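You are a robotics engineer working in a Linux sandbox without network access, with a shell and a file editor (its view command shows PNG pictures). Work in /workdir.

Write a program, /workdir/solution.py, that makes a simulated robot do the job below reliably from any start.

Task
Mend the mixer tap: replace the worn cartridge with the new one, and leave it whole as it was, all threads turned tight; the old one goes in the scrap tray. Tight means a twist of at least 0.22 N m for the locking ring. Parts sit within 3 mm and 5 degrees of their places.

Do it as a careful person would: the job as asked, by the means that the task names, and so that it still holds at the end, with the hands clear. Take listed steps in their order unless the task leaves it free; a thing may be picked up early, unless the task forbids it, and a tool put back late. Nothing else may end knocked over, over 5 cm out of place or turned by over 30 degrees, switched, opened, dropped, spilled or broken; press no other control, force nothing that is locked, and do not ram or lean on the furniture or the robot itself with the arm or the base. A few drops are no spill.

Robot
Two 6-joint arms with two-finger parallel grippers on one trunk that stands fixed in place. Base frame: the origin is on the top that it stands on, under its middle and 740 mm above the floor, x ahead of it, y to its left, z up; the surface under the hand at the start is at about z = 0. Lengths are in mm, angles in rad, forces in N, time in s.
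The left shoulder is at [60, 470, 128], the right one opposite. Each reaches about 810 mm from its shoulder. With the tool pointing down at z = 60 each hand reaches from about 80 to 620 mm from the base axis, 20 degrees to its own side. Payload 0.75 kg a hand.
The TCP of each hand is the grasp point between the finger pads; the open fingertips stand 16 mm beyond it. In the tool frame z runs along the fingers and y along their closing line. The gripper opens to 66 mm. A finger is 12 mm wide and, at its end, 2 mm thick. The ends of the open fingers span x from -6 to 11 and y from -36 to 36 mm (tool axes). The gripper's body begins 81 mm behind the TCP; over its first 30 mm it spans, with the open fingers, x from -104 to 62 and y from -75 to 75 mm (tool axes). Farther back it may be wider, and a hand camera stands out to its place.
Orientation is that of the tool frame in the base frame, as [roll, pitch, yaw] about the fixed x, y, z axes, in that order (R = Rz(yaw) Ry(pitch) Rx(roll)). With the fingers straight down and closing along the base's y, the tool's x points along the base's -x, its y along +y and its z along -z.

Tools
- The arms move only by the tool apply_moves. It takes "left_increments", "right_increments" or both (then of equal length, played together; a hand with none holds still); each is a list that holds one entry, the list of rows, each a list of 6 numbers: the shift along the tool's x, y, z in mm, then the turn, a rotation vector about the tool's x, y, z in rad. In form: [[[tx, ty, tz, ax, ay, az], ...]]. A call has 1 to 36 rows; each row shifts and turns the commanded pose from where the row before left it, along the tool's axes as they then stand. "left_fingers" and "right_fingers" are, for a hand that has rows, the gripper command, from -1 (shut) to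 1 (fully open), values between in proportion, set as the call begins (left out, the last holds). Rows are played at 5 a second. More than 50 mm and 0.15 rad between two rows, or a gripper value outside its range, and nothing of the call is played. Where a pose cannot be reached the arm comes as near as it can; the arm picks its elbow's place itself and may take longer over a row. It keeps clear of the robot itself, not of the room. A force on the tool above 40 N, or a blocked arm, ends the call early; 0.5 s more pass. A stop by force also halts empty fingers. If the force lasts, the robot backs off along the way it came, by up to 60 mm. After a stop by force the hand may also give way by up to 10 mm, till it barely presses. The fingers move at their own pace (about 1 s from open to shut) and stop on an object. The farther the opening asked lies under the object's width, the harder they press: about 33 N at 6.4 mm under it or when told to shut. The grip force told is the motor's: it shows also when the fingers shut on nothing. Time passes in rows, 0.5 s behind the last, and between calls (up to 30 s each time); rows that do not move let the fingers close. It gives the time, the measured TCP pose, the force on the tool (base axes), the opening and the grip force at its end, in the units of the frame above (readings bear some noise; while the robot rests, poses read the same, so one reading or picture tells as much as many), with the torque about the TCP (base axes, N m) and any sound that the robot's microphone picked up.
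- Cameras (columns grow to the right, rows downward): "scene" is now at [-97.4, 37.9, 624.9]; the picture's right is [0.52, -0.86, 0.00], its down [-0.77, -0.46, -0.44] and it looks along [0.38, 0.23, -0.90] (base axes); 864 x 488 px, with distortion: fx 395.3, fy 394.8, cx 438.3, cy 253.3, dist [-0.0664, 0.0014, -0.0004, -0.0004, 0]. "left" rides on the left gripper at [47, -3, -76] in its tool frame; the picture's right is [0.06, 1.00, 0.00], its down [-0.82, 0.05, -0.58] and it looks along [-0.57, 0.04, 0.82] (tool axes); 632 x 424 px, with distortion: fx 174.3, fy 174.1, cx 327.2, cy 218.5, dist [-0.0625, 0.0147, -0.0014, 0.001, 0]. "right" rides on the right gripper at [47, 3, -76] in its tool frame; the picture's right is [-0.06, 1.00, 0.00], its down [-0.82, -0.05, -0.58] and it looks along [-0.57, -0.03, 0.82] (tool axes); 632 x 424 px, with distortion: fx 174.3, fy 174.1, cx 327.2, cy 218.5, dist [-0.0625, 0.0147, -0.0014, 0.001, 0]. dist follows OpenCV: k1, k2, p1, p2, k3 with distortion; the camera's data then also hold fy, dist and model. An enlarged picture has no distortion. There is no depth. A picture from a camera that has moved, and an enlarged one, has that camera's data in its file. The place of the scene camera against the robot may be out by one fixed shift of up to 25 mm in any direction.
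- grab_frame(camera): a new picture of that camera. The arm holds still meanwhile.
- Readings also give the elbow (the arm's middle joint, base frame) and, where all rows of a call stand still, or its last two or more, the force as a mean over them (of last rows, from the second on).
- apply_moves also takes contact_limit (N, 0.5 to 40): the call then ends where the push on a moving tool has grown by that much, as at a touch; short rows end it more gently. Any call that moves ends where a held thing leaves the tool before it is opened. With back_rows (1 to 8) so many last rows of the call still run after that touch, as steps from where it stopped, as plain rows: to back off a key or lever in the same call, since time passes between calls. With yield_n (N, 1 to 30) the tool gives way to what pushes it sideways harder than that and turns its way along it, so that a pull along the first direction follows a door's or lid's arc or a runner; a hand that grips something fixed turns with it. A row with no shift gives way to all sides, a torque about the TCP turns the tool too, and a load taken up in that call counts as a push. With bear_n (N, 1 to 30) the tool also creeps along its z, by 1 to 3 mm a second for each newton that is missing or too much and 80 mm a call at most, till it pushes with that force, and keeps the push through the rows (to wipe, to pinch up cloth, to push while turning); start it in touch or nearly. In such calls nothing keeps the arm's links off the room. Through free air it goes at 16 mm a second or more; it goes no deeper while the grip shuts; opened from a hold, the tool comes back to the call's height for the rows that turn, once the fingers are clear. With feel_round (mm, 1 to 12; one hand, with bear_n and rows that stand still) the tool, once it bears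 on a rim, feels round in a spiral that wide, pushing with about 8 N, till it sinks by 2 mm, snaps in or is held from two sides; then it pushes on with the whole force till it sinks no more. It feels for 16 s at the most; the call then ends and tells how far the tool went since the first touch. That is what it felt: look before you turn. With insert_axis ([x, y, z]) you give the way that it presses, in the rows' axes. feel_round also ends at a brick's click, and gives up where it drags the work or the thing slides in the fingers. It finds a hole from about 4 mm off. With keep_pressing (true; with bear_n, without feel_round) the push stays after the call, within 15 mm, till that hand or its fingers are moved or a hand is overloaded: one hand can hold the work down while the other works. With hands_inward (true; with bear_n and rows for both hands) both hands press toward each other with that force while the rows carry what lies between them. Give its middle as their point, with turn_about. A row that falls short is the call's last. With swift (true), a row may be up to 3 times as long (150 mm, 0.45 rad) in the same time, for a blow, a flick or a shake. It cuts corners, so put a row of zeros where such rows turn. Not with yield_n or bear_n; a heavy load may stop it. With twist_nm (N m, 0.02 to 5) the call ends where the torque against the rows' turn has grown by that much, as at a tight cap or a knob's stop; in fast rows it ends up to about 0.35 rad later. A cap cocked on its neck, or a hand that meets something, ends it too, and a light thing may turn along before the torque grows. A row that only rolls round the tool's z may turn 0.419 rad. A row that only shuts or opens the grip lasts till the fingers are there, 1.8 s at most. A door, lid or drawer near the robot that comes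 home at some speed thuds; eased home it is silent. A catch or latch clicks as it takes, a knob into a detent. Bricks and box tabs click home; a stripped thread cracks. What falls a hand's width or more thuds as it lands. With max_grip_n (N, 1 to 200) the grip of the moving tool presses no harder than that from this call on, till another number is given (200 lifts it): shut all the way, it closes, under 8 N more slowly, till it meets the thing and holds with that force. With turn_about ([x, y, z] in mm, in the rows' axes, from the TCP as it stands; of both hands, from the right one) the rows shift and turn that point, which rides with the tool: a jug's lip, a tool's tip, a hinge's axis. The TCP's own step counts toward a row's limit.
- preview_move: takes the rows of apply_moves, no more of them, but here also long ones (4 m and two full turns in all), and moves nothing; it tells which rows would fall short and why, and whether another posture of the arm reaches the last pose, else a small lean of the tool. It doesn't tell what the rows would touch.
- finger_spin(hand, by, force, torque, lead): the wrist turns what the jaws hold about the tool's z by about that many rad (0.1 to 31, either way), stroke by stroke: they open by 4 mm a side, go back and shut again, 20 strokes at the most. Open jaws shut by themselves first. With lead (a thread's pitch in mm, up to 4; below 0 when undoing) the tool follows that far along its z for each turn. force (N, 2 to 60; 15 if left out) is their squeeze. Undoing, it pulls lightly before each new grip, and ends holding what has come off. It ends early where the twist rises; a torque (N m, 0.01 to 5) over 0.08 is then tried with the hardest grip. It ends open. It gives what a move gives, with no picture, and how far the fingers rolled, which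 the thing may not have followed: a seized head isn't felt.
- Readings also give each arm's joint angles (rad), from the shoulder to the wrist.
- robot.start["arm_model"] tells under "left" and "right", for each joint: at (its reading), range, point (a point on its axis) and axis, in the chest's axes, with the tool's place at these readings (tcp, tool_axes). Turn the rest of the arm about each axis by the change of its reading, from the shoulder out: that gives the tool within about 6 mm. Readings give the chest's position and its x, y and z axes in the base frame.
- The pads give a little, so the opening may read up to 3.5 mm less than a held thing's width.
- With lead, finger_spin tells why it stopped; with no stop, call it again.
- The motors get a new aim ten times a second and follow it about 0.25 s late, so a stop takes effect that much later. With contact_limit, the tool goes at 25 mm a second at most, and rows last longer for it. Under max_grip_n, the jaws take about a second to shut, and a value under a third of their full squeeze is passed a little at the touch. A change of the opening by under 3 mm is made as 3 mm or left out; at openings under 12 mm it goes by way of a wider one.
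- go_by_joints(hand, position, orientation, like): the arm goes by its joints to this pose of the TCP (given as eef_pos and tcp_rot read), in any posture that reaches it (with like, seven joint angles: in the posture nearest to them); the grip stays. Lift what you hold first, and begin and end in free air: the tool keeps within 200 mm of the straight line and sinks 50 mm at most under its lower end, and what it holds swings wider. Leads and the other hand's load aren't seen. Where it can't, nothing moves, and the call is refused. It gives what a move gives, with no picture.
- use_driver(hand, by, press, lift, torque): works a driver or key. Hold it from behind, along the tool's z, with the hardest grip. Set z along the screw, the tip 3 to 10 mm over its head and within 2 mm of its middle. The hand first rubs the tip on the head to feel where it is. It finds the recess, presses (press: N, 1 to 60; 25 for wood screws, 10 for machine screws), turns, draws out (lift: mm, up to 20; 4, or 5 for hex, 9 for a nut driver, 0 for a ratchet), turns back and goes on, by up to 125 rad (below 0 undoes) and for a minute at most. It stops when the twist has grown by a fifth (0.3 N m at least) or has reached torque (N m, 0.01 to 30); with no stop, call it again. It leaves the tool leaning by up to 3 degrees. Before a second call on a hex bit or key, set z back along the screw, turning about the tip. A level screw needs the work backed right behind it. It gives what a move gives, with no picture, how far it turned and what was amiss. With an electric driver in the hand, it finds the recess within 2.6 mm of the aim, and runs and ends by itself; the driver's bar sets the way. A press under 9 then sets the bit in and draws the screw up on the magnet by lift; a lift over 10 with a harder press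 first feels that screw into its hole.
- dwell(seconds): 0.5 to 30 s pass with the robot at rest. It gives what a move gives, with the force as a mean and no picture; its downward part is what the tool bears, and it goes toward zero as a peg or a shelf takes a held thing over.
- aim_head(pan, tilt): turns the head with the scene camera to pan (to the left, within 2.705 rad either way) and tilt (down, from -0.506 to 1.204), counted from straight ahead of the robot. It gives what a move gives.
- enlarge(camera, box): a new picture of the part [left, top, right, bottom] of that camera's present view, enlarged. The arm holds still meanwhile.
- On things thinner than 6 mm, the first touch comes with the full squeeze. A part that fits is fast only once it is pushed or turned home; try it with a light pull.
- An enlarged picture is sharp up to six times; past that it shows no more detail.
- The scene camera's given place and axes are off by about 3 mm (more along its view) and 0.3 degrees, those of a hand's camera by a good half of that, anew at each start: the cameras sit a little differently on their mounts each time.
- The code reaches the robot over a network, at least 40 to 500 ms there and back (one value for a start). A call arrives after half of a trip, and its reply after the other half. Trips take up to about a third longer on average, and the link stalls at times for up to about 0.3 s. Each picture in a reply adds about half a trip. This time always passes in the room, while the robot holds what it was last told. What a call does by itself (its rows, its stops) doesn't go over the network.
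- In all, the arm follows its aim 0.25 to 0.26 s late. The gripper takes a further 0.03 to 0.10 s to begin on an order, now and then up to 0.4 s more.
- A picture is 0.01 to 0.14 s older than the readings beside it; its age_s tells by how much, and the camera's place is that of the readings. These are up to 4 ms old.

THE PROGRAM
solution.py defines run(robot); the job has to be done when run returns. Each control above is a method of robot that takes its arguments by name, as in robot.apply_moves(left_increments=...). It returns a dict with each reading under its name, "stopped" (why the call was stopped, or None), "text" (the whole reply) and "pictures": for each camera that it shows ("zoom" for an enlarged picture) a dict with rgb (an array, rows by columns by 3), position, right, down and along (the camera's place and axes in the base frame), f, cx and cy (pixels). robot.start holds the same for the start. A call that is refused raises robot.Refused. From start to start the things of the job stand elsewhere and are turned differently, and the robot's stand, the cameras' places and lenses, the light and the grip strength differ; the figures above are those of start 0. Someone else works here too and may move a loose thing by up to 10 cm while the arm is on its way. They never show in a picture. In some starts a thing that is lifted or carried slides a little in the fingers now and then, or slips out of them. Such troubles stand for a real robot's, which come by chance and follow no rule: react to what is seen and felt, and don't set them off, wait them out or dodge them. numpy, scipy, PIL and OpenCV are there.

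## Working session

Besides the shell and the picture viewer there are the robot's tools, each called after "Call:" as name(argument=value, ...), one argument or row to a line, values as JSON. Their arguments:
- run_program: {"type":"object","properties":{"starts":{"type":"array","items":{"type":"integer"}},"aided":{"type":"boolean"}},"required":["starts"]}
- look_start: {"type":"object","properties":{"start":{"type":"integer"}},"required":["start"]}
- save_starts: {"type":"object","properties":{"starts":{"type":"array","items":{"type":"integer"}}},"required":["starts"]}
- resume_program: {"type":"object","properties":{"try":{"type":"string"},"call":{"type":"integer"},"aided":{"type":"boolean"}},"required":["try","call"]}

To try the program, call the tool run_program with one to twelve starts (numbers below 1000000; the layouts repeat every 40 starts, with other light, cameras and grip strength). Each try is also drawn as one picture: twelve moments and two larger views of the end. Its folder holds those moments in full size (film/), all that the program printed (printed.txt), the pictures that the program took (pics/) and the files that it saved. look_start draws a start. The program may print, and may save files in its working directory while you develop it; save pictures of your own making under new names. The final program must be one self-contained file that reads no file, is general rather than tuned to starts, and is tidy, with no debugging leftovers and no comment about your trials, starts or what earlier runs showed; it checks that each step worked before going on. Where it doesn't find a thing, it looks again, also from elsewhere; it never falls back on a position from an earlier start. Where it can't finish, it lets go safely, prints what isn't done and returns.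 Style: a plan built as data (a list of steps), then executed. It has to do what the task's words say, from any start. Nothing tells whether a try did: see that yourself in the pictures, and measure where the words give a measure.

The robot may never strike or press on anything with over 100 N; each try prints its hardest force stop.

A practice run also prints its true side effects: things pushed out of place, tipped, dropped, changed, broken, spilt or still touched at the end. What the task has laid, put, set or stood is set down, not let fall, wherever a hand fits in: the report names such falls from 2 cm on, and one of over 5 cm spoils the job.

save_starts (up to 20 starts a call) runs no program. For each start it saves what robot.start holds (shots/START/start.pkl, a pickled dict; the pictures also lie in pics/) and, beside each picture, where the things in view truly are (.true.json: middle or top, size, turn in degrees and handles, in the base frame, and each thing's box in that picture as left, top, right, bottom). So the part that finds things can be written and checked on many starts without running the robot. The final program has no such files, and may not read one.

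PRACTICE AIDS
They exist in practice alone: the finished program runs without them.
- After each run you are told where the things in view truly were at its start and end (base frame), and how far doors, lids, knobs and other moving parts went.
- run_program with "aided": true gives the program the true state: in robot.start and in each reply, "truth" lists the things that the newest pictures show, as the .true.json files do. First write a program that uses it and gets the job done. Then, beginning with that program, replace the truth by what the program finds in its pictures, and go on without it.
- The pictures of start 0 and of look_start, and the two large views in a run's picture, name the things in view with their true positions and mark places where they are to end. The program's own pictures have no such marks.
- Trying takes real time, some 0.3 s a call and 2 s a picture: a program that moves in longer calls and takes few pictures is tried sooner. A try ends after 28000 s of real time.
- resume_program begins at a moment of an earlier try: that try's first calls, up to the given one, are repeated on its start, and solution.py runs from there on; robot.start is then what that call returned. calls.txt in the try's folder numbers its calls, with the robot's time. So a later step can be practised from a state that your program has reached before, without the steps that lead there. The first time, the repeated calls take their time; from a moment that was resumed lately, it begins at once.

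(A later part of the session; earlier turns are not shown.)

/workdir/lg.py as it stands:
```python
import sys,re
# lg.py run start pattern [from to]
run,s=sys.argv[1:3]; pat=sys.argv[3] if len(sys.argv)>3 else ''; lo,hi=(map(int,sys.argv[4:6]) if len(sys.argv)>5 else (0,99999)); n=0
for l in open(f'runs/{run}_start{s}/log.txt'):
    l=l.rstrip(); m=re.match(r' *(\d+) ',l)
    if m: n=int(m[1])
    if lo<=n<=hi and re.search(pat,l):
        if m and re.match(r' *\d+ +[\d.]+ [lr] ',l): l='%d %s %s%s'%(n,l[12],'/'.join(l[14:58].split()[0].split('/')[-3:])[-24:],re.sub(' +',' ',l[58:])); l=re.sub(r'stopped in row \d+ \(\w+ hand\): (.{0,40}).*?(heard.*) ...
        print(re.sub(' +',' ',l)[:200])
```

```bash
cd /workdir && ls runs | tail -14; for s in 1 2; do echo "=== $s"; python3 lg.py 018 $s 'MATCH|TROUBLE|CAL|TRAY|STOP|stopped'; done
```

```text
017_start2
017_start4
018_start0
018_start1
018_start10
018_start11
018_start2
018_start3
018_start4
018_start5
018_start6
018_start7
018_start8
018_start9
=== 1
TRAY scene True (array([ 115.19, -270.4 ]), 90)
CAL dq [-0.11 0.05 -2.14 -1.77 4.24] mount [ 0.76 -2.39 0.73] [ 0.03 -0.07 0.17] lift 2.9 tap [138.87 133.63] -89.5 agree [ 82. 101. 67. 80. 0.12 0.2 0.18 0.05]
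 20 MATCH find_new/spot new cartridge share 0.84 at [271.2 -40.2 0.3] off [-1.8 -1. 0.3] turn [ -0.4 -0. -69.6] (0.3 s)
 24 MATCH pull_off/grip_on_tap/on_tap lever share 0.96 seat [-0.4 0.3 0.1] turn [0.1 0.1 0.4] (0.1 s)
 47 MATCH pull_off/lift_off/check_hold lever share 1.00 at [138.7 133.6 184.5] off [ 0.3 0.2 -0.4] turn [-0.1 -0.3 0.5] held [ 0.6 0.2 20.7] (0.2 s)
 51 MATCH put_part_aside/put_aside/set_down/carry/check_hold lever share 0.91 at [279.6 446.8 28.4] off [ 0.5 0. -1.6] turn [-0. -0.6 -0.5] held [ 0.1 0.2 22.4] (0.2 s)
 67 MATCH unscrew_ring/grip_on_tap/on_tap locking ring share 0.74 seat [-0.5 -0.3 0.1] turn [ 0.5 -0.2 -0. ] (0.2 s)
 124 MATCH unscrew_ring/lift_off/check_hold locking ring share 0.90 at [138. 134.2 184.3] off [ 0.2 -0.3 -1.5] turn [ 1. -2.2 -0. ] held [-1.3 0.6 20.9] (0.5 s)
 128 MATCH put_part_aside/put_aside/set_down/carry/check_hold locking ring share 0.88 at [ 3.1 250.3 29.6] off [ 0.2 0.1 -1.4] turn [-0.2 -0.1 0. ] held [-1.1 0.4 22.3] (0.5 s)
 143 MATCH pull_off/grip_on_tap/on_tap worn cartridge share 0.76 seat [0.3 0.3 1.5] turn [-0. 0.1 0.3] (0.3 s)
 163 MATCH pull_off/lift_off/check_hold worn cartridge share 0.86 at [138.5 133.2 152. ] off [ 1.1 -0.3 0.5] turn [-0.4 -0.2 0.2] held [-0.1 -0.1 58. ] (0.6 s)
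TRAY scene True (array([ 114.66, -264.81]), 90)
 168 MATCH scrap_worn/put_aside/set_down/carry/check_hold worn cartridge share 0.82 at [279.4 28.6 30.4] off [ 0.7 -0. -0.8] turn [ 0.1 -0.2 0.1] held [-0.7 -0.2 58.8] (0.6 s)
 184 MATCH scrap_worn/pick/search/spot worn cartridge share 0.79 at [268.2 25.8 -3.5] off [-0.2 0.3 -3.5] turn [ 0.2 0.1 -2.2] (0.4 s)
 187 MATCH scrap_worn/pick worn cartridge share 0.74 at [268. 25.3 0.4] off [-0.1 1.1 0.4] turn [0.1 0. 0.3] (0.4 s)
 198 TROUBLE scrap_worn/pick/close_on: the fingers missed the worn cartridge
TRAY scene True (array([ 114.66, -267.09]), 90)
 207 MATCH scrap_worn/pick/search/spot worn cartridge share 0.74 at [278.8 28.8 1.5] off [ 0.5 -2.3 1.5] turn [-0.3 0.1 1.1] (0.3 s)
 210 MATCH scrap_worn/pick worn cartridge share 0.00 none (0.4 s)
 210 TROUBLE scrap_worn/pick: the worn cartridge is no longer there
TRAY scene True (array([ 114.68, -266.85]), 90)
 218 MATCH scrap_worn/pick/search/spot worn cartridge share 0.72 at [321.9 94.5 1. ] off [ 1.9 -0.4 1. ] turn [ 0.1 -0.1 3.6] (0.3 s)
 221 MATCH scrap_worn/pick worn cartridge share 0.79 at [322.8 95.8 2.4] off [-0.6 1.5 1.4] turn [-0. 0. 0.2] (0.4 s)
 249 MATCH scrap_worn/pick/check_hold worn cartridge share 0.85 at [323.2 95.7 38.6] off [-0.1 0.2 0.3] turn [ 0.1 0.1 -0.2] held [ 0.3 0.5 56.2] (0.6 s)
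 252 MATCH scrap_worn/put_aside/set_down/carry/check_hold worn cartridge share 0.84 at [281.9 29.7 30.6] off [ 0.1 -0.4 -0.6] turn [-0. 0.1 0.1] held [ 0.6 0.5 56.8] (0.6 s)
 269 MATCH scrap_worn/pick/search/spot worn cartridge share 0.73 at [269.6 22.2 -3.4] off [ 1. -1.4 -3.4] turn [ 0.3 -0. -2.4] (0.7 s)
270 r pick/travel/follow p 241.0 39.3 204.9 tilt 1.2 q6-0.39 F 7.1 22.8 4.7 tw-0.03 w 40.4 STOP the arm was blocked (hand on the other a 
 270 TROUBLE scrap_worn/pick/travel: the right arm was stopped on its way (stopped in row 15 (right hand): the arm was blocked (hand on the other arm); the commanded pose is now the measured one)
=== 2
TRAY scene True (array([273.44, 320.26]), 0)
CAL dq [-0.27 -0.11 1.73 -3.02 1.75] mount [-1.52 2.66 -0.57] [-0.01 -0. -0.02] lift 0.1 tap [324.56 16.24] 89.7 agree [ 99. 86. 84. 130. 0.23 0.04 0.13 0.06]
 16 MATCH find_new/spot new cartridge share 0.87 at [191. 106.5 0.7] off [2.7 0.7 0.7] turn [ -0.3 0.2 -66.5] (0.3 s)
 19 MATCH pull_off/grip_on_tap/on_tap lever share 0.99 seat [ 0. -0.5 -0.3] turn [0.1 0. 0.1] (0.1 s)
 51 MATCH pull_off/lift_off/check_hold lever share 0.98 at [326.3 13.2 187.6] off [-1.9 -0.9 -1. ] turn [-0.2 0.9 -0.4] held [-0.5 0.4 21. ] (0.3 s)
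 54 MATCH put_part_aside/put_aside/set_down/carry/check_hold lever share 1.00 at [121. 210.2 30.7] off [-0.3 0. -1.4] turn [-0.3 0.2 0.3] held [-0.8 0.4 22.4] (0.3 s)
 68 MATCH unscrew_ring/grip_on_tap/on_tap locking ring share 0.78 seat [-0.1 1. -0.7] turn [-0.6 0.5 0. ] (0.2 s)
109 l unscrew_ring/press p 0.0 -0.3 153.1 tilt 0.3 q6 2.68 F 1.3 -2.8 1.5 tw-0.02 w 52.8 STOP the force on the tool passed its limit a 
 124 MATCH unscrew_ring/lift_off/check_hold locking ring share 0.92 at [320.9 20.6 192.6] off [2.3 2.3 1. ] turn [-2.6 6.2 -0.1] held [ 0.3 0.5 18.6] (0.5 s)
 127 MATCH put_part_aside/put_aside/set_down/carry/check_hold locking ring share 0.89 at [438. 388.4 31.2] off [ 0.1 0.2 -0.9] turn [-0.3 -0.1 -0. ] held [ 0.2 0.8 19.5] (0.4 s)
 144 MATCH pull_off/grip_on_tap/on_tap worn cartridge share 0.81 seat [-0.8 -0.2 0.8] turn [ 0.1 -0.1 0.1] (0.4 s)
 160 MATCH pull_off/lift_off/check_hold worn cartridge share 0.86 at [324.8 14.2 155.5] off [-1.6 -0.1 0.7] turn [-0.7 0.2 -0. ] held [-0.6 0.3 57.4] (0.6 s)
TRAY scene True (array([260.93, 318.37]), 0)
 163 MATCH scrap_worn/carry/check_hold worn cartridge share 0.91 at [260.3 318.2 162.2] off [ 0.1 -0.3 -0.5] turn [ 0.1 -0.2 0.1] held [-0.4 0.6 57.9] (0.6 s)
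TRAY left False (array([260.93, 318.37]), 0)
TRAY scene True (array([261.02, 319.16]), 0)
 167 MATCH scrap_worn/set_down/carry/check_hold worn cartridge share 0.92 at [260.1 318.2 35.3] off [ 0.5 -0.2 -0.1] turn [-0.1 0.1 -0.4] held [ 0. 0.7 58. ] (0.6 s)
 181 MATCH fit_new/bring_over/pick/search/spot new cartridge share 0.80 at [192.2 106.4 0.4] off [-0.2 2.7 0.4] turn [0.5 0.1 0.2] (0.3 s)
 184 MATCH fit_new/bring_over/pick new cartridge share 0.82 at [192.9 106.5 0.6] off [ 0.7 -0.2 0.2] turn [0. 0. 0.1] (0.3 s)
 201 MATCH fit_new/bring_over/pick/check_hold new cartridge share 0.90 at [194.7 104.1 37.5] off [ 0.2 -0.2 0.6] turn [0. 0.1 0. ] held [-0.2 0.1 55.6] (0.6 s)
 203 MATCH fit_new/bring_over/carry/check_hold new cartridge share 0.91 at [323.2 17.1 164.6] off [ 0.7 0. -1.5] turn [ 0. -0.2 0.1] held [-0.3 0.8 57.1] (0.6 s)
 235 MATCH fit_new/on_tap new cartridge share 0.80 seat [-0.3 0.1 1.2] turn [ 0. 0.1 -0. ] (0.3 s)
 239 MATCH fit_ring/bring_over/pick/search/spot locking ring share 0.81 at [440.8 389.4 0. ] off [-1. 0. 0.] turn [ 0.6 -0.4 -0. ] (0.2 s)
 242 MATCH fit_ring/bring_over/pick locking ring share 0.85 at [441.8 390.1 0.8] off [ 0.1 -1.1 0.8] turn [ 0.1 -0. -0. ] (0.2 s)
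 263 MATCH fit_ring/bring_over/pick/check_hold locking ring share 0.89 at [442.3 390.4 35.6] off [-0.2 -0.2 -0.1] turn [-0.2 0.2 0. ] held [-0.6 0.2 18.1] (0.7 s)
 265 MATCH fit_ring/bring_over/carry/check_hold locking ring share 0.88 at [326.9 19.3 194.5] off [ 0.3 -0.4 -0.1] turn [ 0. -0.1 0. ] held [-0.7 0.7 18.2] (0.7 s)
 355 MATCH fit_ring/on_tap locking ring share 0.74 seat [-0.5 -0.3 -0.3] turn [ 0.3 -0.6 -0. ] (0.2 s)
 359 MATCH fit_lever/bring_over/pick/search/spot lever share 0.92 at [120. 210.9 2.1] off [-0.3 0.8 2.1] turn [ 0. 0.1 -0. ] (0.1 s)
 362 MATCH fit_lever/bring_over/pick lever share 1.00 at [121.1 210.9 0. ] off [ 1.1 0.3 -2.1] turn [-0. 0. 0.1] (0.1 s)
 387 MATCH fit_lever/bring_over/pick/check_hold lever share 1.00 at [121. 211.3 35.9] off [ 1.1 0.8 -0.7] turn [-0.3 0.1 -0.1] held [-0.4 0.3 20.3] (0.3 s)
 389 MATCH fit_lever/bring_over/carry/check_hold lever share 1.00 at [320. 16.6 196. ] off [-0.1 0.3 -0.7] turn [ 0. -0.1 -0. ] held [-0.4 0.7 20.9] (0.4 s)
 411 TROUBLE fit_lever/let_go/move/line: the left arm cannot reach there
 417 MATCH fit_lever/bring_over/pick/search/lookouts/spot lever share 0.00 none (0.0 s)
 418 MATCH fit_lever/bring_over/pick/search/lookouts/spot lever share 0.00 none (0.0 s)
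 419 MATCH fit_lever/bring_over/pick/search/lookouts/spot lever share 0.00 none (0.0 s)
 422 MATCH fit_lever/bring_over/pick/search/spot lever share 0.00 none (0.0 s)
 423 MATCH fit_lever/bring_over/pick/search/spot lever share 0.00 none (0.0 s)
 424 MATCH fit_lever/bring_over/pick/search/spot lever share 0.00 none (0.0 s)
 427 MATCH fit_lever/bring_over/pick/search/spot lever share 0.00 none (0.0 s)
 428 MATCH fit_lever/bring_over/pick/search/spot lever share 0.00 none (0.0 s)
 429 MATCH fit_lever/bring_over/pick/search/spot lever share 0.00 none (0.0 s)
 432 MATCH fit_lever/bring_over/pick/search/spot lever share 0.00 none (0.0 s)
 433 MATCH fit_lever/bring_over/pick/search/spot lever share 0.00 none (0.0 s)
 434 MATCH fit_lever/bring_over/pick/search/spot lever share 0.00 none (0.0 s)
 437 MATCH fit_lever/bring_over/pick/search/spot lever share 0.00 none (0.0 s)
 438 MATCH fit_lever/bring_over/pick/search/spot lever share 0.00 none (0.0 s)
 439 MATCH fit_lever/bring_over/pick/search/spot lever share 0.00 none (0.0 s)
 442 MATCH fit_lever/bring_over/pick/search/spot lever share 0.00 none (0.0 s)
 443 MATCH fit_lever/bring_over/pick/search/spot lever share 0.00 none (0.0 s)
 444 MATCH fit_lever/bring_over/pick/search/spot lever share 0.00 none (0.0 s)
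 447 MATCH fit_lever/bring_over/pick/search/spot lever share 0.00 none (0.0 s)
 448 MATCH fit_lever/bring_over/pick/search/spot lever share 0.00 none (0.0 s)
 449 MATCH fit_lever/bring_over/pick/search/spot lever share 0.00 none (0.0 s)
 452 MATCH fit_lever/bring_over/pick/search/spot lever share 0.00 none (0.0 s)
 453 MATCH fit_lever/bring_over/pick/search/spot lever share 0.00 none (0.0 s)
 454 MATCH fit_lever/bring_over/pick/search/spot lever share 0.00 none (0.0 s)
 457 MATCH fit_lever/bring_over/pick/search/spot lever share 0.00 none (0.0 s)
 458 MATCH fit_lever/bring_over/pick/search/spot lever share 0.00 none (0.0 s)
 459 MATCH fit_lever/bring_over/pick/search/spot lever share 0.00 none (0.0 s)
 462 MATCH fit_lever/bring_over/pick/search/spot lever share 0.00 none (0.0 s)
 463 MATCH fit_lever/bring_over/pick/search/spot lever share 0.00 none (0.0 s)
 464 MATCH fit_lever/bring_over/pick/search/spot lever share 0.00 none (0.0 s)
 468 MATCH fit_lever/bring_over/pick/search/spot lever share 0.00 none (0.0 s)
 469 MATCH fit_lever/bring_over/pick/search/spot lever share 0.00 none (0.0 s)
 470 MATCH fit_lever/bring_over/pick/search/spot lever share 0.00 none (0.0 s)
 474 MATCH fit_lever/bring_over/pick/search/spot lever share 0.00 none (0.0 s)
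 475 MATCH fit_lever/bring_over/pick/search/spot lever share 0.00 none (0.0 s)
 476 MATCH fit_lever/bring_over/pick/search/spot lever share 0.00 none (0.0 s)
 481 MATCH fit_lever/bring_over/pick/search/spot lever share 0.00 none (0.0 s)
 482 MATCH fit_lever/bring_over/pick/search/spot lever share 0.00 none (0.0 s)
 483 MATCH fit_lever/bring_over/pick/search/spot lever share 0.00 none (0.0 s)
 483 TROUBLE fit_lever/bring_over/pick/search: the lever is not to be found
 486 MATCH fit_lever/bring_over/pick/search/lookouts/spot lever share 0.00 none (0.0 s)
 487 MATCH fit_lever/bring_over/pick/search/lookouts/spot lever share 0.00 none (0.0 s)
 488 MATCH fit_lever/bring_over/pick/search/lookouts/spot lever share 0.00 none (0.0 s)
 492 MATCH fit_lever/bring_over/pick/search/spot lever share 0.00 none (0.0 s)
 493 MATCH fit_lever/bring_over/pick/search/spot lever share 0.00 none (0.0 s)
 494 MATCH fit_lever/bring_over/pick/search/spot lever share 0.00 none (0.0 s)
 497 MATCH fit_lever/bring_over/pick/search/spot lever share 0.00 none (0.0 s)
 498 MATCH fit_lever/bring_over/pick/search/spot lever share 0.00 none (0.0 s)
 499 MATCH fit_lever/bring_over/pick/search/spot lever share 0.00 none (0.0 s)
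 502 MATCH fit_lever/bring_over/pick/search/spot lever share 0.00 none (0.0 s)
 503 MATCH fit_lever/bring_over/pick/search/spot lever share 0.00 none (0.0 s)
 504 MATCH fit_lever/bring_over/pick/search/spot lever share 0.00 none (0.0 s)
 507 MATCH fit_lever/bring_over/pick/search/spot lever share 0.00 none (0.0 s)
 508 MATCH fit_lever/bring_over/pick/search/spot lever share 0.00 none (0.0 s)
 509 MATCH fit_lever/bring_over/pick/search/spot lever share 0.00 none (0.0 s)
 512 MATCH fit_lever/bring_over/pick/search/spot lever share 0.00 none (0.0 s)
 513 MATCH fit_lever/bring_over/pick/search/spot lever share 0.00 none (0.0 s)
 514 MATCH fit_lever/bring_over/pick/search/spot lever share 0.00 none (0.0 s)
 517 MATCH fit_lever/bring_over/pick/search/spot lever share 0.00 none (0.0 s)
 518 MATCH fit_lever/bring_over/pick/search/spot lever share 0.00 none (0.0 s)
 519 MATCH fit_lever/bring_over/pick/search/spot lever share 0.00 none (0.0 s)
 522 MATCH fit_lever/bring_over/pick/search/spot lever share 0.00 none (0.0 s)
 523 MATCH fit_lever/bring_over/pick/search/spot lever share 0.00 none (0.0 s)
 524 MATCH fit_lever/bring_over/pick/search/spot lever share 0.00 none (0.0 s)
 527 MATCH fit_lever/bring_over/pick/search/spot lever share 0.00 none (0.0 s)
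 528 MATCH fit_lever/bring_over/pick/search/spot lever share 0.00 none (0.0 s)
 529 MATCH fit_lever/bring_over/pick/search/spot lever share 0.00 none (0.0 s)
 532 MATCH fit_lever/bring_over/pick/search/spot lever share 0.00 none (0.0 s)
 533 MATCH fit_lever/bring_over/pick/search/spot lever share 0.00 none (0.0 s)
 534 MATCH fit_lever/bring_over/pick/search/spot lever share 0.00 none (0.0 s)
 538 MATCH fit_lever/bring_over/pick/search/spot lever share 0.00 none (0.0 s)
 539 MATCH fit_lever/bring_over/pick/search/spot lever share 0.00 none (0.0 s)
 540 MATCH fit_lever/bring_over/pick/search/spot lever share 0.00 none (0.0 s)
 544 MATCH fit_lever/bring_over/pick/search/spot lever share 0.00 none (0.0 s)
 545 MATCH fit_lever/bring_over/pick/search/spot lever share 0.00 none (0.0 s)
 546 MATCH fit_lever/bring_over/pick/search/spot lever share 0.00 none (0.0 s)
 551 MATCH fit_lever/bring_over/pick/search/spot lever share 0.00 none (0.0 s)
 552 MATCH fit_lever/bring_over/pick/search/spot lever share 0.00 none (0.0 s)
 553 MATCH fit_lever/bring_over/pick/search/spot lever share 0.00 none (0.0 s)
 553 TROUBLE fit_lever/bring_over/pick/search: the lever is not to be found
```

```bash
cd /workdir && python3 lg.py 018 1 '' 164 250 | grep -v picture | cut -c1-130; ls runs/018_start1
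```

```text
TRAY scene True (array([ 114.66, -264.81]), 90)
167 l carry/travel/follow p 279.1 29.4 89.2 tilt 0.1 q6-0.00 F 1.2 -5.1 4.6 tw-0.00 w 20.6
 168 MATCH scrap_worn/put_aside/set_down/carry/check_hold worn cartridge share 0.82 at [279.4 28.6 30.4] off [ 0.7 -0. -0.8] turn 
169 l set_down/move/follow p 279.1 29.9 70.8 tilt 0.1 q6-0.00 F 0.5 -3.0 4.7 tw-0.01 w 20.6
170 l set_down/lower/nudge p 279.6 31.0 68.3 tilt 0.4 q6 0.01 F 0.0 1.3 3.7 tw-0.01 w 20.6
171 l set_down/lower/nudge p 279.9 30.3 65.5 tilt 0.4 q6 0.01 F 3.5 -5.0 4.1 tw 0.00 w 20.6
172 l set_down/lower/nudge p 279.6 31.0 61.8 tilt 0.4 q6 0.00 F 1.8 -1.8 4.1 tw-0.01 w 20.6
173 l set_down/lower/nudge p 279.5 31.3 60.3 tilt 0.5 q6 0.01 F -2.1 4.6 6.6 tw 0.03 w 20.6
174 l set_down/lower/nudge p 280.2 29.7 60.4 tilt 0.4 q6-0.00 F 6.9-10.3 13.6 tw 0.00 w 20.6
175 l put_aside/set_down/press p 280.0 29.0 60.2 tilt 0.5 q6 0.00 F -3.2 2.5 -1.9 tw-0.03 w 20.6
176 l set_down/let_go/fingers p 279.8 29.4 60.5 tilt 0.4 q6 0.00 F -3.7 6.6 -3.0 tw 0.01 w 39.6
177 l let_go/move/follow p 279.5 28.4 98.7 tilt 0.7 q6-0.00 F 0.2 1.9 -8.4 tw 0.01 w 39.6
178 l withdraw/travel/follow p 254.1 139.9 347.8 tilt 0.7 q6 0.95 F 0.7 -3.3 -1.0 tw-0.00 w 39.6
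181 r scrap_worn/pick/fingers p 300.4 -469.8 326.5 tilt 0.6 q6 0.00 F 1.2 0.2 2.1 tw 0.02 w 40.0
182 r search/travel/follow p 282.8 28.5 208.3 tilt 3.2 q6-0.35 F -8.2-17.0 -8.0 tw 0.09 w 40.0
 184 MATCH scrap_worn/pick/search/spot worn cartridge share 0.79 at [268.2 25.8 -3.5] off [-0.2 0.3 -3.5] turn [ 0.2 0.1 -2.2] (0.
185 r pick/travel/follow p 268.8 23.5 217.4 tilt 0.9 q6 0.14 F -2.6 -6.8 -1.5 tw-0.05 w 40.0
186 r pick/move/follow p 267.7 22.8 94.5 tilt 0.9 q6 0.15 F 1.0 5.0 5.1 tw-0.01 w 40.0
 187 MATCH scrap_worn/pick worn cartridge share 0.74 at [268. 25.3 0.4] off [-0.1 1.1 0.4] turn [0.1 0. 0.3] (0.4 s)
188 r pick/settle/nudge p 268.0 24.1 91.6 tilt 0.7 q6 0.15 F -3.9 -9.4 1.0 tw-0.01 w 40.0
189 r pick/settle/nudge p 267.5 25.5 94.5 tilt 0.2 q6 0.15 F -2.3 -2.3 -6.6 tw-0.04 w 40.0
190 r pick/lower/nudge p 267.0 24.5 88.3 tilt 0.3 q6 0.15 F 9.1 22.8 1.6 tw 0.05 w 40.0
191 r pick/lower/nudge p 269.2 24.9 84.4 tilt 0.3 q6 0.15 F -0.4 -0.3 4.5 tw 0.03 w 40.0
192 r pick/lower/nudge p 268.4 24.5 78.1 tilt 0.5 q6 0.15 F -0.6 -0.6 3.9 tw-0.04 w 40.0
193 r pick/lower/nudge p 267.5 27.0 77.2 tilt 0.3 q6 0.15 F 8.5 17.2 1.0 tw 0.03 w 40.0
194 r pick/lower/nudge p 266.9 25.3 70.8 tilt 0.1 q6 0.15 F 8.8 21.2 -0.3 tw 0.06 w 40.0
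195 r pick/lower/nudge p 269.0 23.8 65.3 tilt 0.4 q6 0.14 F -1.2 -0.8 3.2 tw 0.10 w 40.0
196 r pick/lower/nudge p 268.7 26.2 61.1 tilt 0.3 q6 0.15 F 1.3 0.2 4.4 tw-0.02 w 40.0
197 r pick/lower/nudge p 268.2 25.5 56.9 tilt 0.2 q6 0.15 F 1.2 3.2 5.4 tw-0.03 w 40.0
198 r pick/close_on/fingers p 268.2 25.4 56.4 tilt 0.1 q6 0.15 F -3.6 -7.0 4.2 tw-0.03 w 33.4
 198 TROUBLE scrap_worn/pick/close_on: the fingers missed the worn cartridge
199 r free_hands/press p 268.4 24.5 56.6 tilt 0.2 q6 0.15 F -3.6-12.3 -4.8 tw 0.02 w 33.4
200 r free_hands/fingers p 268.8 25.3 56.9 tilt 0.1 q6 0.15 F 0.1 1.1 -0.4 tw-0.02 w 53.4
201 r free_hands/move/follow p 269.4 25.2 211.5 tilt 0.2 q6 0.15 F -3.1 -7.8 -0.9 tw 0.01 w 53.4
202 r withdraw/travel/follow p 299.4 -466.8 326.9 tilt 0.5 q6 0.00 F 1.0 0.5 -1.8 tw 0.04 w 53.4
TRAY scene True (array([ 114.66, -267.09]), 90)
204 l scrap_worn/pick/fingers p 253.5 141.9 350.9 tilt 0.3 q6 0.95 F 1.0 -1.2 0.4 tw 0.06 w 39.6
205 l search/travel/follow p 268.6 25.5 212.0 tilt 0.1 q6 2.09 F 10.9-21.9 8.3 tw-0.00 w 39.6
 207 MATCH scrap_worn/pick/search/spot worn cartridge share 0.74 at [278.8 28.8 1.5] off [ 0.5 -2.3 1.5] turn [-0.3 0.1 1.1] (0.3 
208 l pick/travel/follow p 278.6 28.6 218.0 tilt 0.7 q6-1.58 F -2.4 3.3 0.4 tw-0.02 w 39.6
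209 l pick/move/follow p 279.8 26.9 102.0 tilt 0.4 q6-1.59 F 2.1 -4.4 5.4 tw-0.00 w 39.6
 210 MATCH scrap_worn/pick worn cartridge share 0.00 none (0.4 s)
 210 TROUBLE scrap_worn/pick: the worn cartridge is no longer there
211 l free_hands/press p 279.3 27.5 100.4 tilt 0.5 q6-1.59 F -4.4 9.1 -5.0 tw-0.02 w 39.6
212 l free_hands/fingers p 279.2 27.2 100.9 tilt 0.6 q6-1.59 F -5.3 9.3 -5.3 tw-0.03 w 59.5
213 l free_hands/move/follow p 279.4 26.2 211.4 tilt 0.8 q6-1.59 F-11.2 19.9 -9.8 tw-0.00 w 59.5
TRAY scene True (array([ 114.68, -266.85]), 90)
215 l scrap_worn/pick/fingers p 279.8 26.0 211.7 tilt 1.0 q6-1.59 F -5.3 9.0 -3.6 tw-0.07 w 39.6
216 l search/travel/follow p 280.2 28.3 211.7 tilt 0.6 q6-1.59 F 12.2-22.3 8.2 tw-0.02 w 39.6
 218 MATCH scrap_worn/pick/search/spot worn cartridge share 0.72 at [321.9 94.5 1. ] off [ 1.9 -0.4 1. ] turn [ 0.1 -0.1 3.6] (0.3
219 l pick/travel/follow p 321.5 94.3 212.3 tilt 0.6 q6 1.47 F 12.2-15.8 6.7 tw 0.03 w 39.6
220 l pick/move/follow p 321.7 95.3 101.8 tilt 0.4 q6 1.47 F 3.3 -2.6 6.1 tw-0.02 w 39.6
 221 MATCH scrap_worn/pick worn cartridge share 0.79 at [322.8 95.8 2.4] off [-0.6 1.5 1.4] turn [-0. 0. 0.2] (0.4 s)
222 l pick/settle/nudge p 321.4 95.6 95.0 tilt 0.3 q6 1.47 F 2.6 -3.2 6.0 tw 0.03 w 39.6
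223 l pick/settle/nudge p 322.1 96.5 93.4 tilt 0.3 q6 1.47 F -0.8 -0.6 4.5 tw-0.03 w 39.6
224 l pick/settle/nudge p 323.0 96.9 96.2 tilt 0.3 q6 1.47 F 1.3 -1.3 -5.1 tw 0.03 w 39.6
225 l pick/settle/nudge p 323.6 96.0 98.5 tilt 0.5 q6 1.47 F -0.3 -0.5 -4.8 tw 0.02 w 39.6
226 l pick/settle/nudge p 324.0 95.5 99.0 tilt 0.5 q6 1.47 F -5.6 8.8 -0.3 tw 0.05 w 39.6
227 l pick/settle/nudge p 322.3 96.5 94.4 tilt 0.3 q6 1.47 F 2.2 -2.0 5.4 tw 0.00 w 39.6
228 l pick/settle/nudge p 323.0 96.2 96.6 tilt 0.1 q6 1.47 F 2.4 -2.1 -4.9 tw 0.05 w 39.6
229 l pick/lower/nudge p 322.3 95.2 92.8 tilt 0.3 q6 1.47 F 2.8 -2.9 5.6 tw 0.03 w 39.6
230 l pick/lower/nudge p 322.2 95.1 87.6 tilt 0.1 q6 1.47 F 1.8 -3.2 5.5 tw 0.03 w 39.6
231 l pick/lower/nudge p 322.5 96.2 83.7 tilt 0.1 q6 1.47 F 1.1 -3.7 5.9 tw-0.01 w 39.6
232 l pick/lower/nudge p 323.2 95.8 79.6 tilt 0.1 q6 1.47 F 1.4 -3.2 5.6 tw-0.01 w 39.6
233 l pick/lower/nudge p 322.5 95.9 75.5 tilt 0.2 q6 1.46 F 2.4 -2.5 5.2 tw 0.05 w 39.6
234 l pick/lower/nudge p 323.0 96.2 71.2 tilt 0.1 q6 1.47 F 1.8 -2.7 5.9 tw 0.00 w 39.6
235 l pick/lower/nudge p 322.5 95.9 66.9 tilt 0.2 q6 1.48 F 3.0 -2.8 5.0 tw 0.00 w 39.6
236 l pick/lower/nudge p 322.1 95.9 63.0 tilt 0.1 q6 1.47 F 2.0 -3.4 5.2 tw-0.01 w 39.6
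237 l pick/lower/nudge p 322.7 95.3 58.5 tilt 0.1 q6 1.47 F 0.0 -1.8 4.3 tw 0.00 w 39.6
238 l pick/settle/nudge p 323.1 96.4 56.9 tilt 0.3 q6 1.47 F 0.1 -2.4 3.1 tw-0.06 w 39.6
239 l pick/settle/nudge p 322.2 97.9 57.4 tilt 0.8 q6 1.47 F 6.0 -8.0 -4.3 tw-0.02 w 39.6
240 l pick/settle/nudge p 322.2 96.1 61.2 tilt 0.2 q6 1.47 F 7.2 -8.8 -3.2 tw 0.00 w 39.6
241 l pick/settle/nudge p 323.2 95.3 59.9 tilt 0.1 q6 1.47 F -0.2 -0.8 5.6 tw 0.04 w 39.6
242 l pick/settle/nudge p 323.6 95.4 59.5 tilt 0.2 q6 1.47 F 0.4 -2.4 2.9 tw-0.04 w 39.6
243 l pick/settle/nudge p 322.6 96.5 59.1 tilt 0.4 q6 1.46 F -0.6 -1.2 2.5 tw-0.00 w 39.6
244 l pick/settle/nudge p 323.0 96.6 58.1 tilt 0.3 q6 1.47 F -0.8 1.5 3.7 tw 0.03 w 39.6
245 l pick/settle/nudge p 323.5 96.7 58.0 tilt 0.2 q6 1.47 F 5.1 -5.4 -5.3 tw-0.05 w 39.6
246 l pick/close_on/fingers p 323.3 95.8 59.0 tilt 0.1 q6 1.47 F 7.6 -9.6 -1.8 tw-0.06 w 20.6
247 l pick/move/follow p 323.4 95.8 65.5 tilt 0.4 q6 1.47 F -1.4 2.0 -8.6 tw-0.05 w 20.6
248 l pick/move/follow p 323.9 95.0 94.8 tilt 0.4 q6 1.47 F -0.7 1.7 -9.5 tw-0.02 w 20.6
 249 MATCH scrap_worn/pick/check_hold worn cartridge share 0.85 at [323.2 95.7 38.6] off [-0.1 0.2 0.3] turn [ 0.1 0.1 -0.2] held 
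calls.txt
film
film.png
log.txt
matches.pkl
pics
printed.txt
rec.pkl
solution.py
views.pkl
```

```bash
cd /workdir && for s in 0 3 4 5 6 7 8 9 10 11; do echo "=== $s"; python3 lg.py 018 $s 'TROUBLE|CAL|TRAY|STOP|stopped|on_tap.*seat' | cut -c1-170; done
```

```text
=== 0
TRAY scene True (array([230.24, 405.22]), 60)
CAL dq [-0.3 0.07 0. -1.47 1.06] mount [-1.69 0.82 0.44] [-0. -0.05 -0.04] lift 0.9 tap [325.46 21.52] 89.5 agree [ 95. 89. 86. 129. 0.3 0.02 0.23 0.04]
 19 MATCH pull_off/grip_on_tap/on_tap lever share 1.00 seat [ 0.1 -0.2 0.3] turn [ 0.1 0.1 -0.1] (0.1 s)
 57 MATCH unscrew_ring/grip_on_tap/on_tap locking ring share 0.79 seat [-0.4 0.4 0.3] turn [-0.6 0.5 0.1] (0.2 s)
 125 MATCH pull_off/grip_on_tap/on_tap worn cartridge share 0.80 seat [-1. -0.4 1.6] turn [ 0.1 -0.1 0.1] (0.3 s)
TRAY scene True (array([219.73, 403.24]), 60)
TRAY left False (array([219.73, 403.24]), 60)
TRAY scene True (array([220.25, 400.58]), 60)
 165 TROUBLE fit_new/bring_over/pick: the new cartridge is no longer there
 232 MATCH fit_new/on_tap new cartridge share 0.79 seat [ 0.5 -0.4 2.2] turn [ 0.1 0.1 -0.5] (0.4 s)
 253 TROUBLE fit_ring/bring_over/pick: the fingers met something at the locking ring
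 272 TROUBLE fit_ring/bring_over/pick: the fingers met something at the locking ring
299 l pick/settle/nudge p 40.7 209.0 19.5 tilt 1.5 q6-0.04 F -0.2 4.1 1.3 tw-0.04 w 66.0 STOP the force on the tool passed its limit a 
 299 TROUBLE fit_ring/bring_over/pick/settle: the left hand met something
=== 3
TRAY scene True (array([169.26, 285.85]), 90)
CAL dq [-0.63 0.73 3.43 -0.67 -1.85] mount [-1.63 1.72 2. ] [0.43 0.07 0.04] lift 3.8 tap [312.33 14.33] 88.1 agree [116. 91. 4. 130. 0.16 0.21 1.74 0.11]
CAL dq [-0.66 0.72 3.38 -0.58 -1.55] mount [-1.73 1.61 0.65] [0.4 0.09 0.06] lift 2.1 tap [312.33 14.87] 88.4 agree [116. 91. 7. 123. 104. 0.25 0.21 1.68 0.08 0.15]
CAL dq [-0.55 0.64 3.37 -0.61 -1.57] mount [-1.63 1.51 1.43] [0.39 0.1 0.06] lift 3.3 tap [312.57 14.38] 88.4 agree [117. 90. 2. 118. 104. 120. 0.15 0.16 1.87 0.12 0.19 0
 18 TROUBLE calibrate: the pictures of the tap do not agree
CAL dq [-0.25 0.28 3.35 -0.55 -1.31] mount [-1.85 1.83 -1.08] [0.45 0.07 0.04] lift 1.8 tap [313.3 13.15] 88.7 agree [103. 71. 91. 128. 0.13 0.18 0.18 0.23]
 32 MATCH pull_off/grip_on_tap/on_tap lever share 1.00 seat [ 0. 0.2 -0.6] turn [ 0.2 -0. -0. ] (0.1 s)
54 l pull_off/press p -1.0 0.5 175.1 tilt 0.4 q6-0.51 F 6.8-12.2 7.6 tw 0.02 w 42.9 STOP the force on the tool passed its limit a 
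55 l lift_off/move/follow p -1.9 0.1 179.6 tilt 0.6 q6-0.51 F 4.4 -7.8 5.9 tw 0.01 w 42.9 STOP the force on the tool passed its limit a heard: pop
 55 TROUBLE pull_off/lift_off: the lever did not come along
 80 MATCH unscrew_ring/grip_on_tap/on_tap locking ring share 0.78 seat [-0.3 0.6 -0.4] turn [-0.7 0.4 0. ] (0.2 s)
102 l unscrew_ring/roll p -0.9 0.1 151.2 tilt 0.4 q6 0.56 F 3.9 -8.2 5.0 tw-0.00 w 51.7 STOP the force on the tool passed its limit a 
103 l unscrew_ring/roll p -0.9 0.1 151.3 tilt 0.4 q6 0.67 F -4.0 6.1 -3.5 tw-0.07 w 51.7 STOP the force on the tool passed its limit a 
104 l unscrew_ring/press p -0.9 0.1 151.3 tilt 0.6 q6 0.66 F 5.8 -8.7 6.2 tw-0.01 w 51.7 STOP the force on the tool passed its limit a 
 158 MATCH pull_off/grip_on_tap/on_tap worn cartridge share 0.81 seat [-1. -0.3 0.9] turn [ 0.1 -0.2 0.1] (0.3 s)
TRAY scene True (array([149.93, 273.3 ]), 90)
TRAY left False (array([149.93, 273.3 ]), 90)
TRAY scene True (array([149.83, 275.1 ]), 90)
 251 MATCH fit_new/on_tap new cartridge share 0.78 seat [0.6 0.3 1.7] turn [0.1 0.1 0.2] (0.3 s)
 371 MATCH fit_ring/on_tap locking ring share 0.73 seat [-1.1 -0. -0.2] turn [ 0.2 -0.8 -0. ] (0.2 s)
 428 MATCH fit_lever/on_tap lever share 0.98 seat [-0.3 0.2 -0.2] turn [ 0.1 0.1 -0.2] (0.1 s)
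=== 4
TRAY scene True (array([127.11, 251.9 ]), 98)
CAL dq [-0.05 -0.02 2.79 -1.35 0.97] mount [-3.13 -0.15 0.12] [0.12 0.1 0.07] lift -0.0 tap [167.69 -34.19] 89.5 agree [108. 89. 124. 104. 0.08 0.06 0.03 0.04]
 27 MATCH pull_off/grip_on_tap/on_tap lever share 1.00 seat [-0.1 -0.4 0. ] turn [ 0.1 -0. -0.1] (0.1 s)
 82 MATCH unscrew_ring/grip_on_tap/on_tap locking ring share 0.78 seat [-0.1 1.1 0.2] turn [-0.6 0.7 0. ] (0.2 s)
111 l unscrew_ring/press p 0.4 -0.1 150.4 tilt 0.6 q6 2.66 F -1.3 1.9 -0.5 tw-0.03 w 51.2 STOP the force on the tool passed its limit a 
 165 MATCH pull_off/grip_on_tap/on_tap worn cartridge share 0.59 seat [-1.5 0. 4.2] turn [ 0.3 -1.3 -3.2] (0.3 s)
TRAY scene True (array([115.05, 251.21]), 98)
TRAY left True (array([119.1 , 246.88]), 98)
 282 MATCH fit_new/on_tap new cartridge share 0.77 seat [-0.7 0.1 1.7] turn [0.3 0.1 0.3] (0.4 s)
 290 TROUBLE fit_ring/bring_over/pick: the locking ring is no longer there
 428 MATCH fit_ring/on_tap locking ring share 0.76 seat [-0.7 -0.2 0.2] turn [ 0.1 -0.6 -0. ] (0.2 s)
 494 MATCH fit_lever/on_tap lever share 1.00 seat [ 0.3 -0.3 -0.1] turn [ 0.1 -0. -0.1] (0.1 s)
=== 5
TRAY scene True (array([302.93, 284.35]), 128)
CAL dq [-0.07 -0.03 0.06 -0.21 6.33] mount [-1.14 1.44 -0.59] [ 0.12 -0. -0.02] lift -3.0 tap [321.34 21.47] 90.0 agree [ 91. 56. 88. 103. 0.25 0.09 0.18 0.07]
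 26 MATCH pull_off/grip_on_tap/on_tap lever share 1.00 seat [-0.5 -0.1 -0.3] turn [ 0.1 -0. -0.1] (0.1 s)
 69 MATCH unscrew_ring/grip_on_tap/on_tap locking ring share 0.81 seat [-0.5 0.6 -0.1] turn [-0.7 0.3 0. ] (0.2 s)
105 l unscrew_ring/press p -1.7 -0.5 156.1 tilt 0.7 q6 2.63 F 0.2 -0.2 1.8 tw 0.06 w 51.5 STOP the force on the tool passed its limit a 
 138 MATCH pull_off/grip_on_tap/on_tap worn cartridge share 0.80 seat [-1.3 -0.2 1.3] turn [ 0. -0.1 -0.1] (0.4 s)
TRAY scene True (array([285.65, 293.06]), 128)
TRAY left False (array([285.65, 293.06]), 128)
TRAY scene True (array([285.53, 292.71]), 128)
 243 MATCH fit_new/on_tap new cartridge share 0.81 seat [ 0.4 -0.4 1.6] turn [0. 0.1 0.2] (0.3 s)
 454 MATCH fit_ring/on_tap locking ring share 0.82 seat [0. 0. 0.] turn [0. 0.7 0. ] (0.2 s)
509 l fit_lever/push/press p 0.8 0.3 173.9 tilt 2.1 q6-0.63 F 6.0-10.7 6.8 tw 0.01 w 43.0 STOP the force on the tool passed its limit a heard: snap
 513 MATCH fit_lever/on_tap lever share 1.00 seat [-0.3 -0. 0.1] turn [ 0. -0. 0.4] (0.1 s)
=== 6
TRAY scene True (array([321.48, 299.05]), 128)
CAL dq [-0.13 -0.1 2.65 -0.26 0.51] mount [-0.46 -1.61 -3.07] [ 0.04 -0. 0.01] lift 3.3 tap [312.88 14.15] 88.9 agree [112. 116. 100. 100. 0.08 0.1 0.13 0.04]
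 103 TROUBLE find_new/search: the new cartridge is not to be found
 126 MATCH pull_off/grip_on_tap/on_tap lever share 0.82 seat [1.6 0. 1.7] turn [-0.1 0.3 -2.9] (0.1 s)
142 l grip_on_tap/lower/nudge p 110.9 307.7 64.8 tilt69.6 q6-0.69 F 1.2 2.8 -1.8 tw-0.00 w 66.0 STOP the force on the tool passed its limit a 
 142 TROUBLE pull_off/grip_on_tap: the fingers met something at the lever
 149 MATCH pull_off/grip_on_tap/on_tap lever share 1.00 seat [-0.9 0.2 -0.3] turn [ 0.1 -0.2 0. ] (0.1 s)
 205 MATCH unscrew_ring/grip_on_tap/on_tap locking ring share 0.77 seat [ 0.7 0.2 -0.2] turn [-0.5 0.3 0. ] (0.2 s)
254 l unscrew_ring/press p 0.1 -0.7 156.4 tilt 0.1 q6 2.65 F 4.6 -6.2 4.0 tw 0.01 w 51.5 STOP the force on the tool passed its limit a 
 285 MATCH pull_off/grip_on_tap/on_tap worn cartridge share 0.78 seat [-1.6 0.1 0.8] turn [ 0.1 -0.2 0.1] (0.3 s)
TRAY scene True (array([302.13, 296.28]), 128)
TRAY left True (array([307.11, 279.3 ]), 120)
 391 MATCH fit_new/on_tap new cartridge share 0.77 seat [-0.2 -1.4 1.6] turn [ 0. -0.1 0. ] (0.5 s)
 512 MATCH fit_ring/on_tap locking ring share 0.75 seat [-1.9 0.1 0.1] turn [ 0.2 -0.7 -0. ] (0.2 s)
 578 MATCH fit_lever/on_tap lever share 0.93 seat [-0.8 0.3 -0.3] turn [ 0.2 -0.1 -0.3] (0.1 s)
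=== 7
TRAY scene True (array([205.31, 365.72]), 60)
CAL dq [ 0.07 -0.01 -1.93 -0.72 1.22] mount [-3.48 1.87 1.62] [0.23 0.05 0.02] lift -1.3 tap [178.76 -25.73] 90.7 agree [120. 104. 85. 111. 0.27 0.28 0.45 0.17]
 24 MATCH pull_off/grip_on_tap/on_tap lever share 1.00 seat [-0. -0.2 -0.4] turn [ 0.2 0. -0.3] (0.1 s)
 64 MATCH unscrew_ring/grip_on_tap/on_tap locking ring share 0.78 seat [ 0.2 0.9 -0.1] turn [-0.5 0.5 -0. ] (0.2 s)
 145 MATCH pull_off/grip_on_tap/on_tap worn cartridge share 0.80 seat [-0.9 0.1 0.7] turn [ 0.1 -0.1 -0. ] (0.3 s)
TRAY scene True (array([215.47, 363.05]), 60)
TRAY left True (array([204.26, 347.9 ]), 60)
 346 MATCH fit_ring/on_tap locking ring share 0.82 seat [-1.4 0.4 -0.1] turn [-0.3 -0.5 -0. ] (0.2 s)
 407 MATCH fit_lever/on_tap lever share 0.99 seat [-0.1 0. -0.3] turn [ 0.2 0. -0.1] (0.2 s)
=== 8
TRAY scene True (array([ 62.45, 151.83]), 165)
CAL dq [ 0.11 -0.02 1.47 0.01 -3.56] mount [ 0.3 -0.49 0.63] [0.15 0.15 0.12] lift 1.9 tap [165.33 -33.4 ] 88.7 agree [124. 86. 80. 110. 0.28 0.11 0.18 0.11]
 32 MATCH pull_off/grip_on_tap/on_tap lever share 1.00 seat [-0. -0.1 -0.5] turn [ 0.2 0. -0.2] (0.1 s)
 79 MATCH unscrew_ring/grip_on_tap/on_tap locking ring share 0.80 seat [ 0.4 0.3 -0.1] turn [-0.5 0.6 0. ] (0.2 s)
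 149 MATCH pull_off/grip_on_tap/on_tap worn cartridge share 0.77 seat [-0.7 -0.2 1.2] turn [ 0.1 -0.1 0. ] (0.3 s)
TRAY scene True (array([ 46.56, 147.54]), 165)
TRAY left True (array([ 60.28, 141.69]), 165)
 245 MATCH fit_new/on_tap new cartridge share 0.80 seat [-0.5 -0.2 1.4] turn [ 0.1 0.2 -0.3] (0.3 s)
 467 TROUBLE fit_ring/tighten: the locking ring does not get tight
 474 MATCH fit_ring/grip_on_tap/on_tap locking ring share 0.78 seat [ 0.7 -0.1 -0.1] turn [-0.1 0.7 -0.2] (0.2 s)
 491 MATCH fit_ring/on_tap locking ring share 0.80 seat [ 0.4 -0.1 -0.1] turn [ 0. 0.7 -0. ] (0.2 s)
 499 TROUBLE fit_lever/bring_over/pick: the lever is no longer there
 559 MATCH fit_lever/on_tap lever share 0.99 seat [-0.3 -0.1 -0.1] turn [ 0.2 -0. -0. ] (0.1 s)
=== 9
TRAY scene True (array([231.6 , 317.65]), 112)
CAL dq [-0.28 0.14 0.93 0.42 1.12] mount [-2.05 -1.05 2.37] [0.06 0.02 0.02] lift -0.6 tap [165.45 -28.34] 90.6 agree [125. 62. 63. 106. 0.47 0.16 0.56 0.1 ]
 24 MATCH pull_off/grip_on_tap/on_tap lever share 0.93 seat [-0.6 -0.2 0.1] turn [ 0.1 -0. -0.2] (0.1 s)
 74 MATCH unscrew_ring/grip_on_tap/on_tap locking ring share 0.79 seat [-0.5 1. 0.5] turn [-0.8 0.6 -0.1] (0.2 s)
 152 MATCH pull_off/grip_on_tap/on_tap worn cartridge share 0.69 seat [-1.2 -0.3 1.7] turn [-0. -0.3 -1.2] (0.3 s)
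TRAY scene True (array([213.55, 322.1 ]), 105)
TRAY left False (array([213.55, 322.1 ]), 105)
TRAY scene True (array([216.84, 320.61]), 105)
 257 MATCH fit_new/on_tap new cartridge share 0.82 seat [-0.9 -0.6 2.1] turn [ 0.1 0.2 -0.3] (0.3 s)
 275 TROUBLE fit_ring/bring_over/pick: the fingers met something at the locking ring
 298 TROUBLE fit_ring/bring_over/pick: the fingers met something at the locking ring
 327 TROUBLE fit_ring/bring_over/pick: the fingers met something at the locking ring
=== 10
TRAY scene True (array([346.4 , 428.35]), 120)
CAL dq [-0.07 0.1 -1.54 0.87 0.59] mount [-1.23 0.13 0.18] [ 0.12 -0.13 -0.09] lift 0.6 tap [219.85 22.61] 90.5 agree [122. 81. 92. 127. 0.02 0.06 0.09 0.05]
 27 MATCH pull_off/grip_on_tap/on_tap lever share 1.00 seat [-0.1 0. -0.2] turn [0.1 0. 0. ] (0.1 s)
 80 MATCH unscrew_ring/grip_on_tap/on_tap locking ring share 0.80 seat [ 0.1 0.6 -0.2] turn [-0.6 0.5 -0. ] (0.2 s)
 160 MATCH pull_off/grip_on_tap/on_tap worn cartridge share 0.80 seat [-0.9 -0.3 1.4] turn [ 0. -0.1 0.1] (0.3 s)
TRAY scene True (array([340.03, 426.61]), 120)
TRAY left True (array([327.89, 409.53]), 120)
 251 MATCH fit_new/on_tap new cartridge share 0.82 seat [0.3 0.2 2. ] turn [-0.1 0. 0. ] (0.3 s)
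 350 MATCH fit_ring/on_tap locking ring share 0.76 seat [-0.6 -0.3 -0.2] turn [ 0.2 -0.6 0. ] (0.2 s)
387 l carry/travel/follow p 59.1 189.6 62.3 tilt 0.2 q6-0.44 F 0.1 -5.0 2.4 tw-0.08 w 0.0 STOP the held thing left the tool; the comman 
 387 TROUBLE fit_lever/bring_over/carry/travel: the left arm was stopped on its way (stopped in row 1 (left hand): the held thing left the tool; the commanded pose is now
 450 MATCH fit_lever/on_tap lever share 1.00 seat [ 0.1 -0. -0.2] turn [ 0.1 -0. -1.2] (0.1 s)
=== 11
TRAY scene True (array([333.31, 265.27]), 105)
CAL dq [-0.03 0.05 1.46 -0.62 0.71] mount [-2.91 1.07 1.66] [0.11 0.11 0.07] lift -0.4 tap [318.08 17.19] 89.7 agree [103. 82. 124. 104. 0.28 0.22 0.12 0.17]
 28 MATCH pull_off/grip_on_tap/on_tap lever share 0.98 seat [-0.3 -0.3 0.2] turn [ 0.2 0. -0. ] (0.1 s)
57 l pull_off/press p 0.1 -0.0 176.6 tilt 0.5 q6-0.54 F 5.0 -8.1 8.1 tw-0.00 w 43.0 STOP the force on the tool passed its limit a 
 75 MATCH unscrew_ring/grip_on_tap/on_tap locking ring share 0.78 seat [-0.6 0.3 0.4] turn [-0.6 0.4 -0. ] (0.2 s)
 139 MATCH pull_off/grip_on_tap/on_tap worn cartridge share 0.74 seat [-1. -0.7 1.8] turn [ 0.1 -0.1 -0.1] (0.3 s)
TRAY scene True (array([323.51, 263.63]), 105)
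TRAY left True (array([331.62, 261.93]), 98)
 247 MATCH fit_new/on_tap new cartridge share 0.79 seat [-0.3 0.2 2.2] turn [0. 0.1 0.7] (0.3 s)
 256 TROUBLE fit_ring/bring_over/pick: the locking ring is no longer there
 423 MATCH fit_ring/on_tap locking ring share 0.76 seat [-1.3 -0.3 0.3] turn [ 0.2 -0.5 -0. ] (0.2 s)
 474 MATCH fit_lever/on_tap lever share 0.98 seat [-0. -0.2 0.5] turn [ 0.2 -0.1 0.1] (0.1 s)
```

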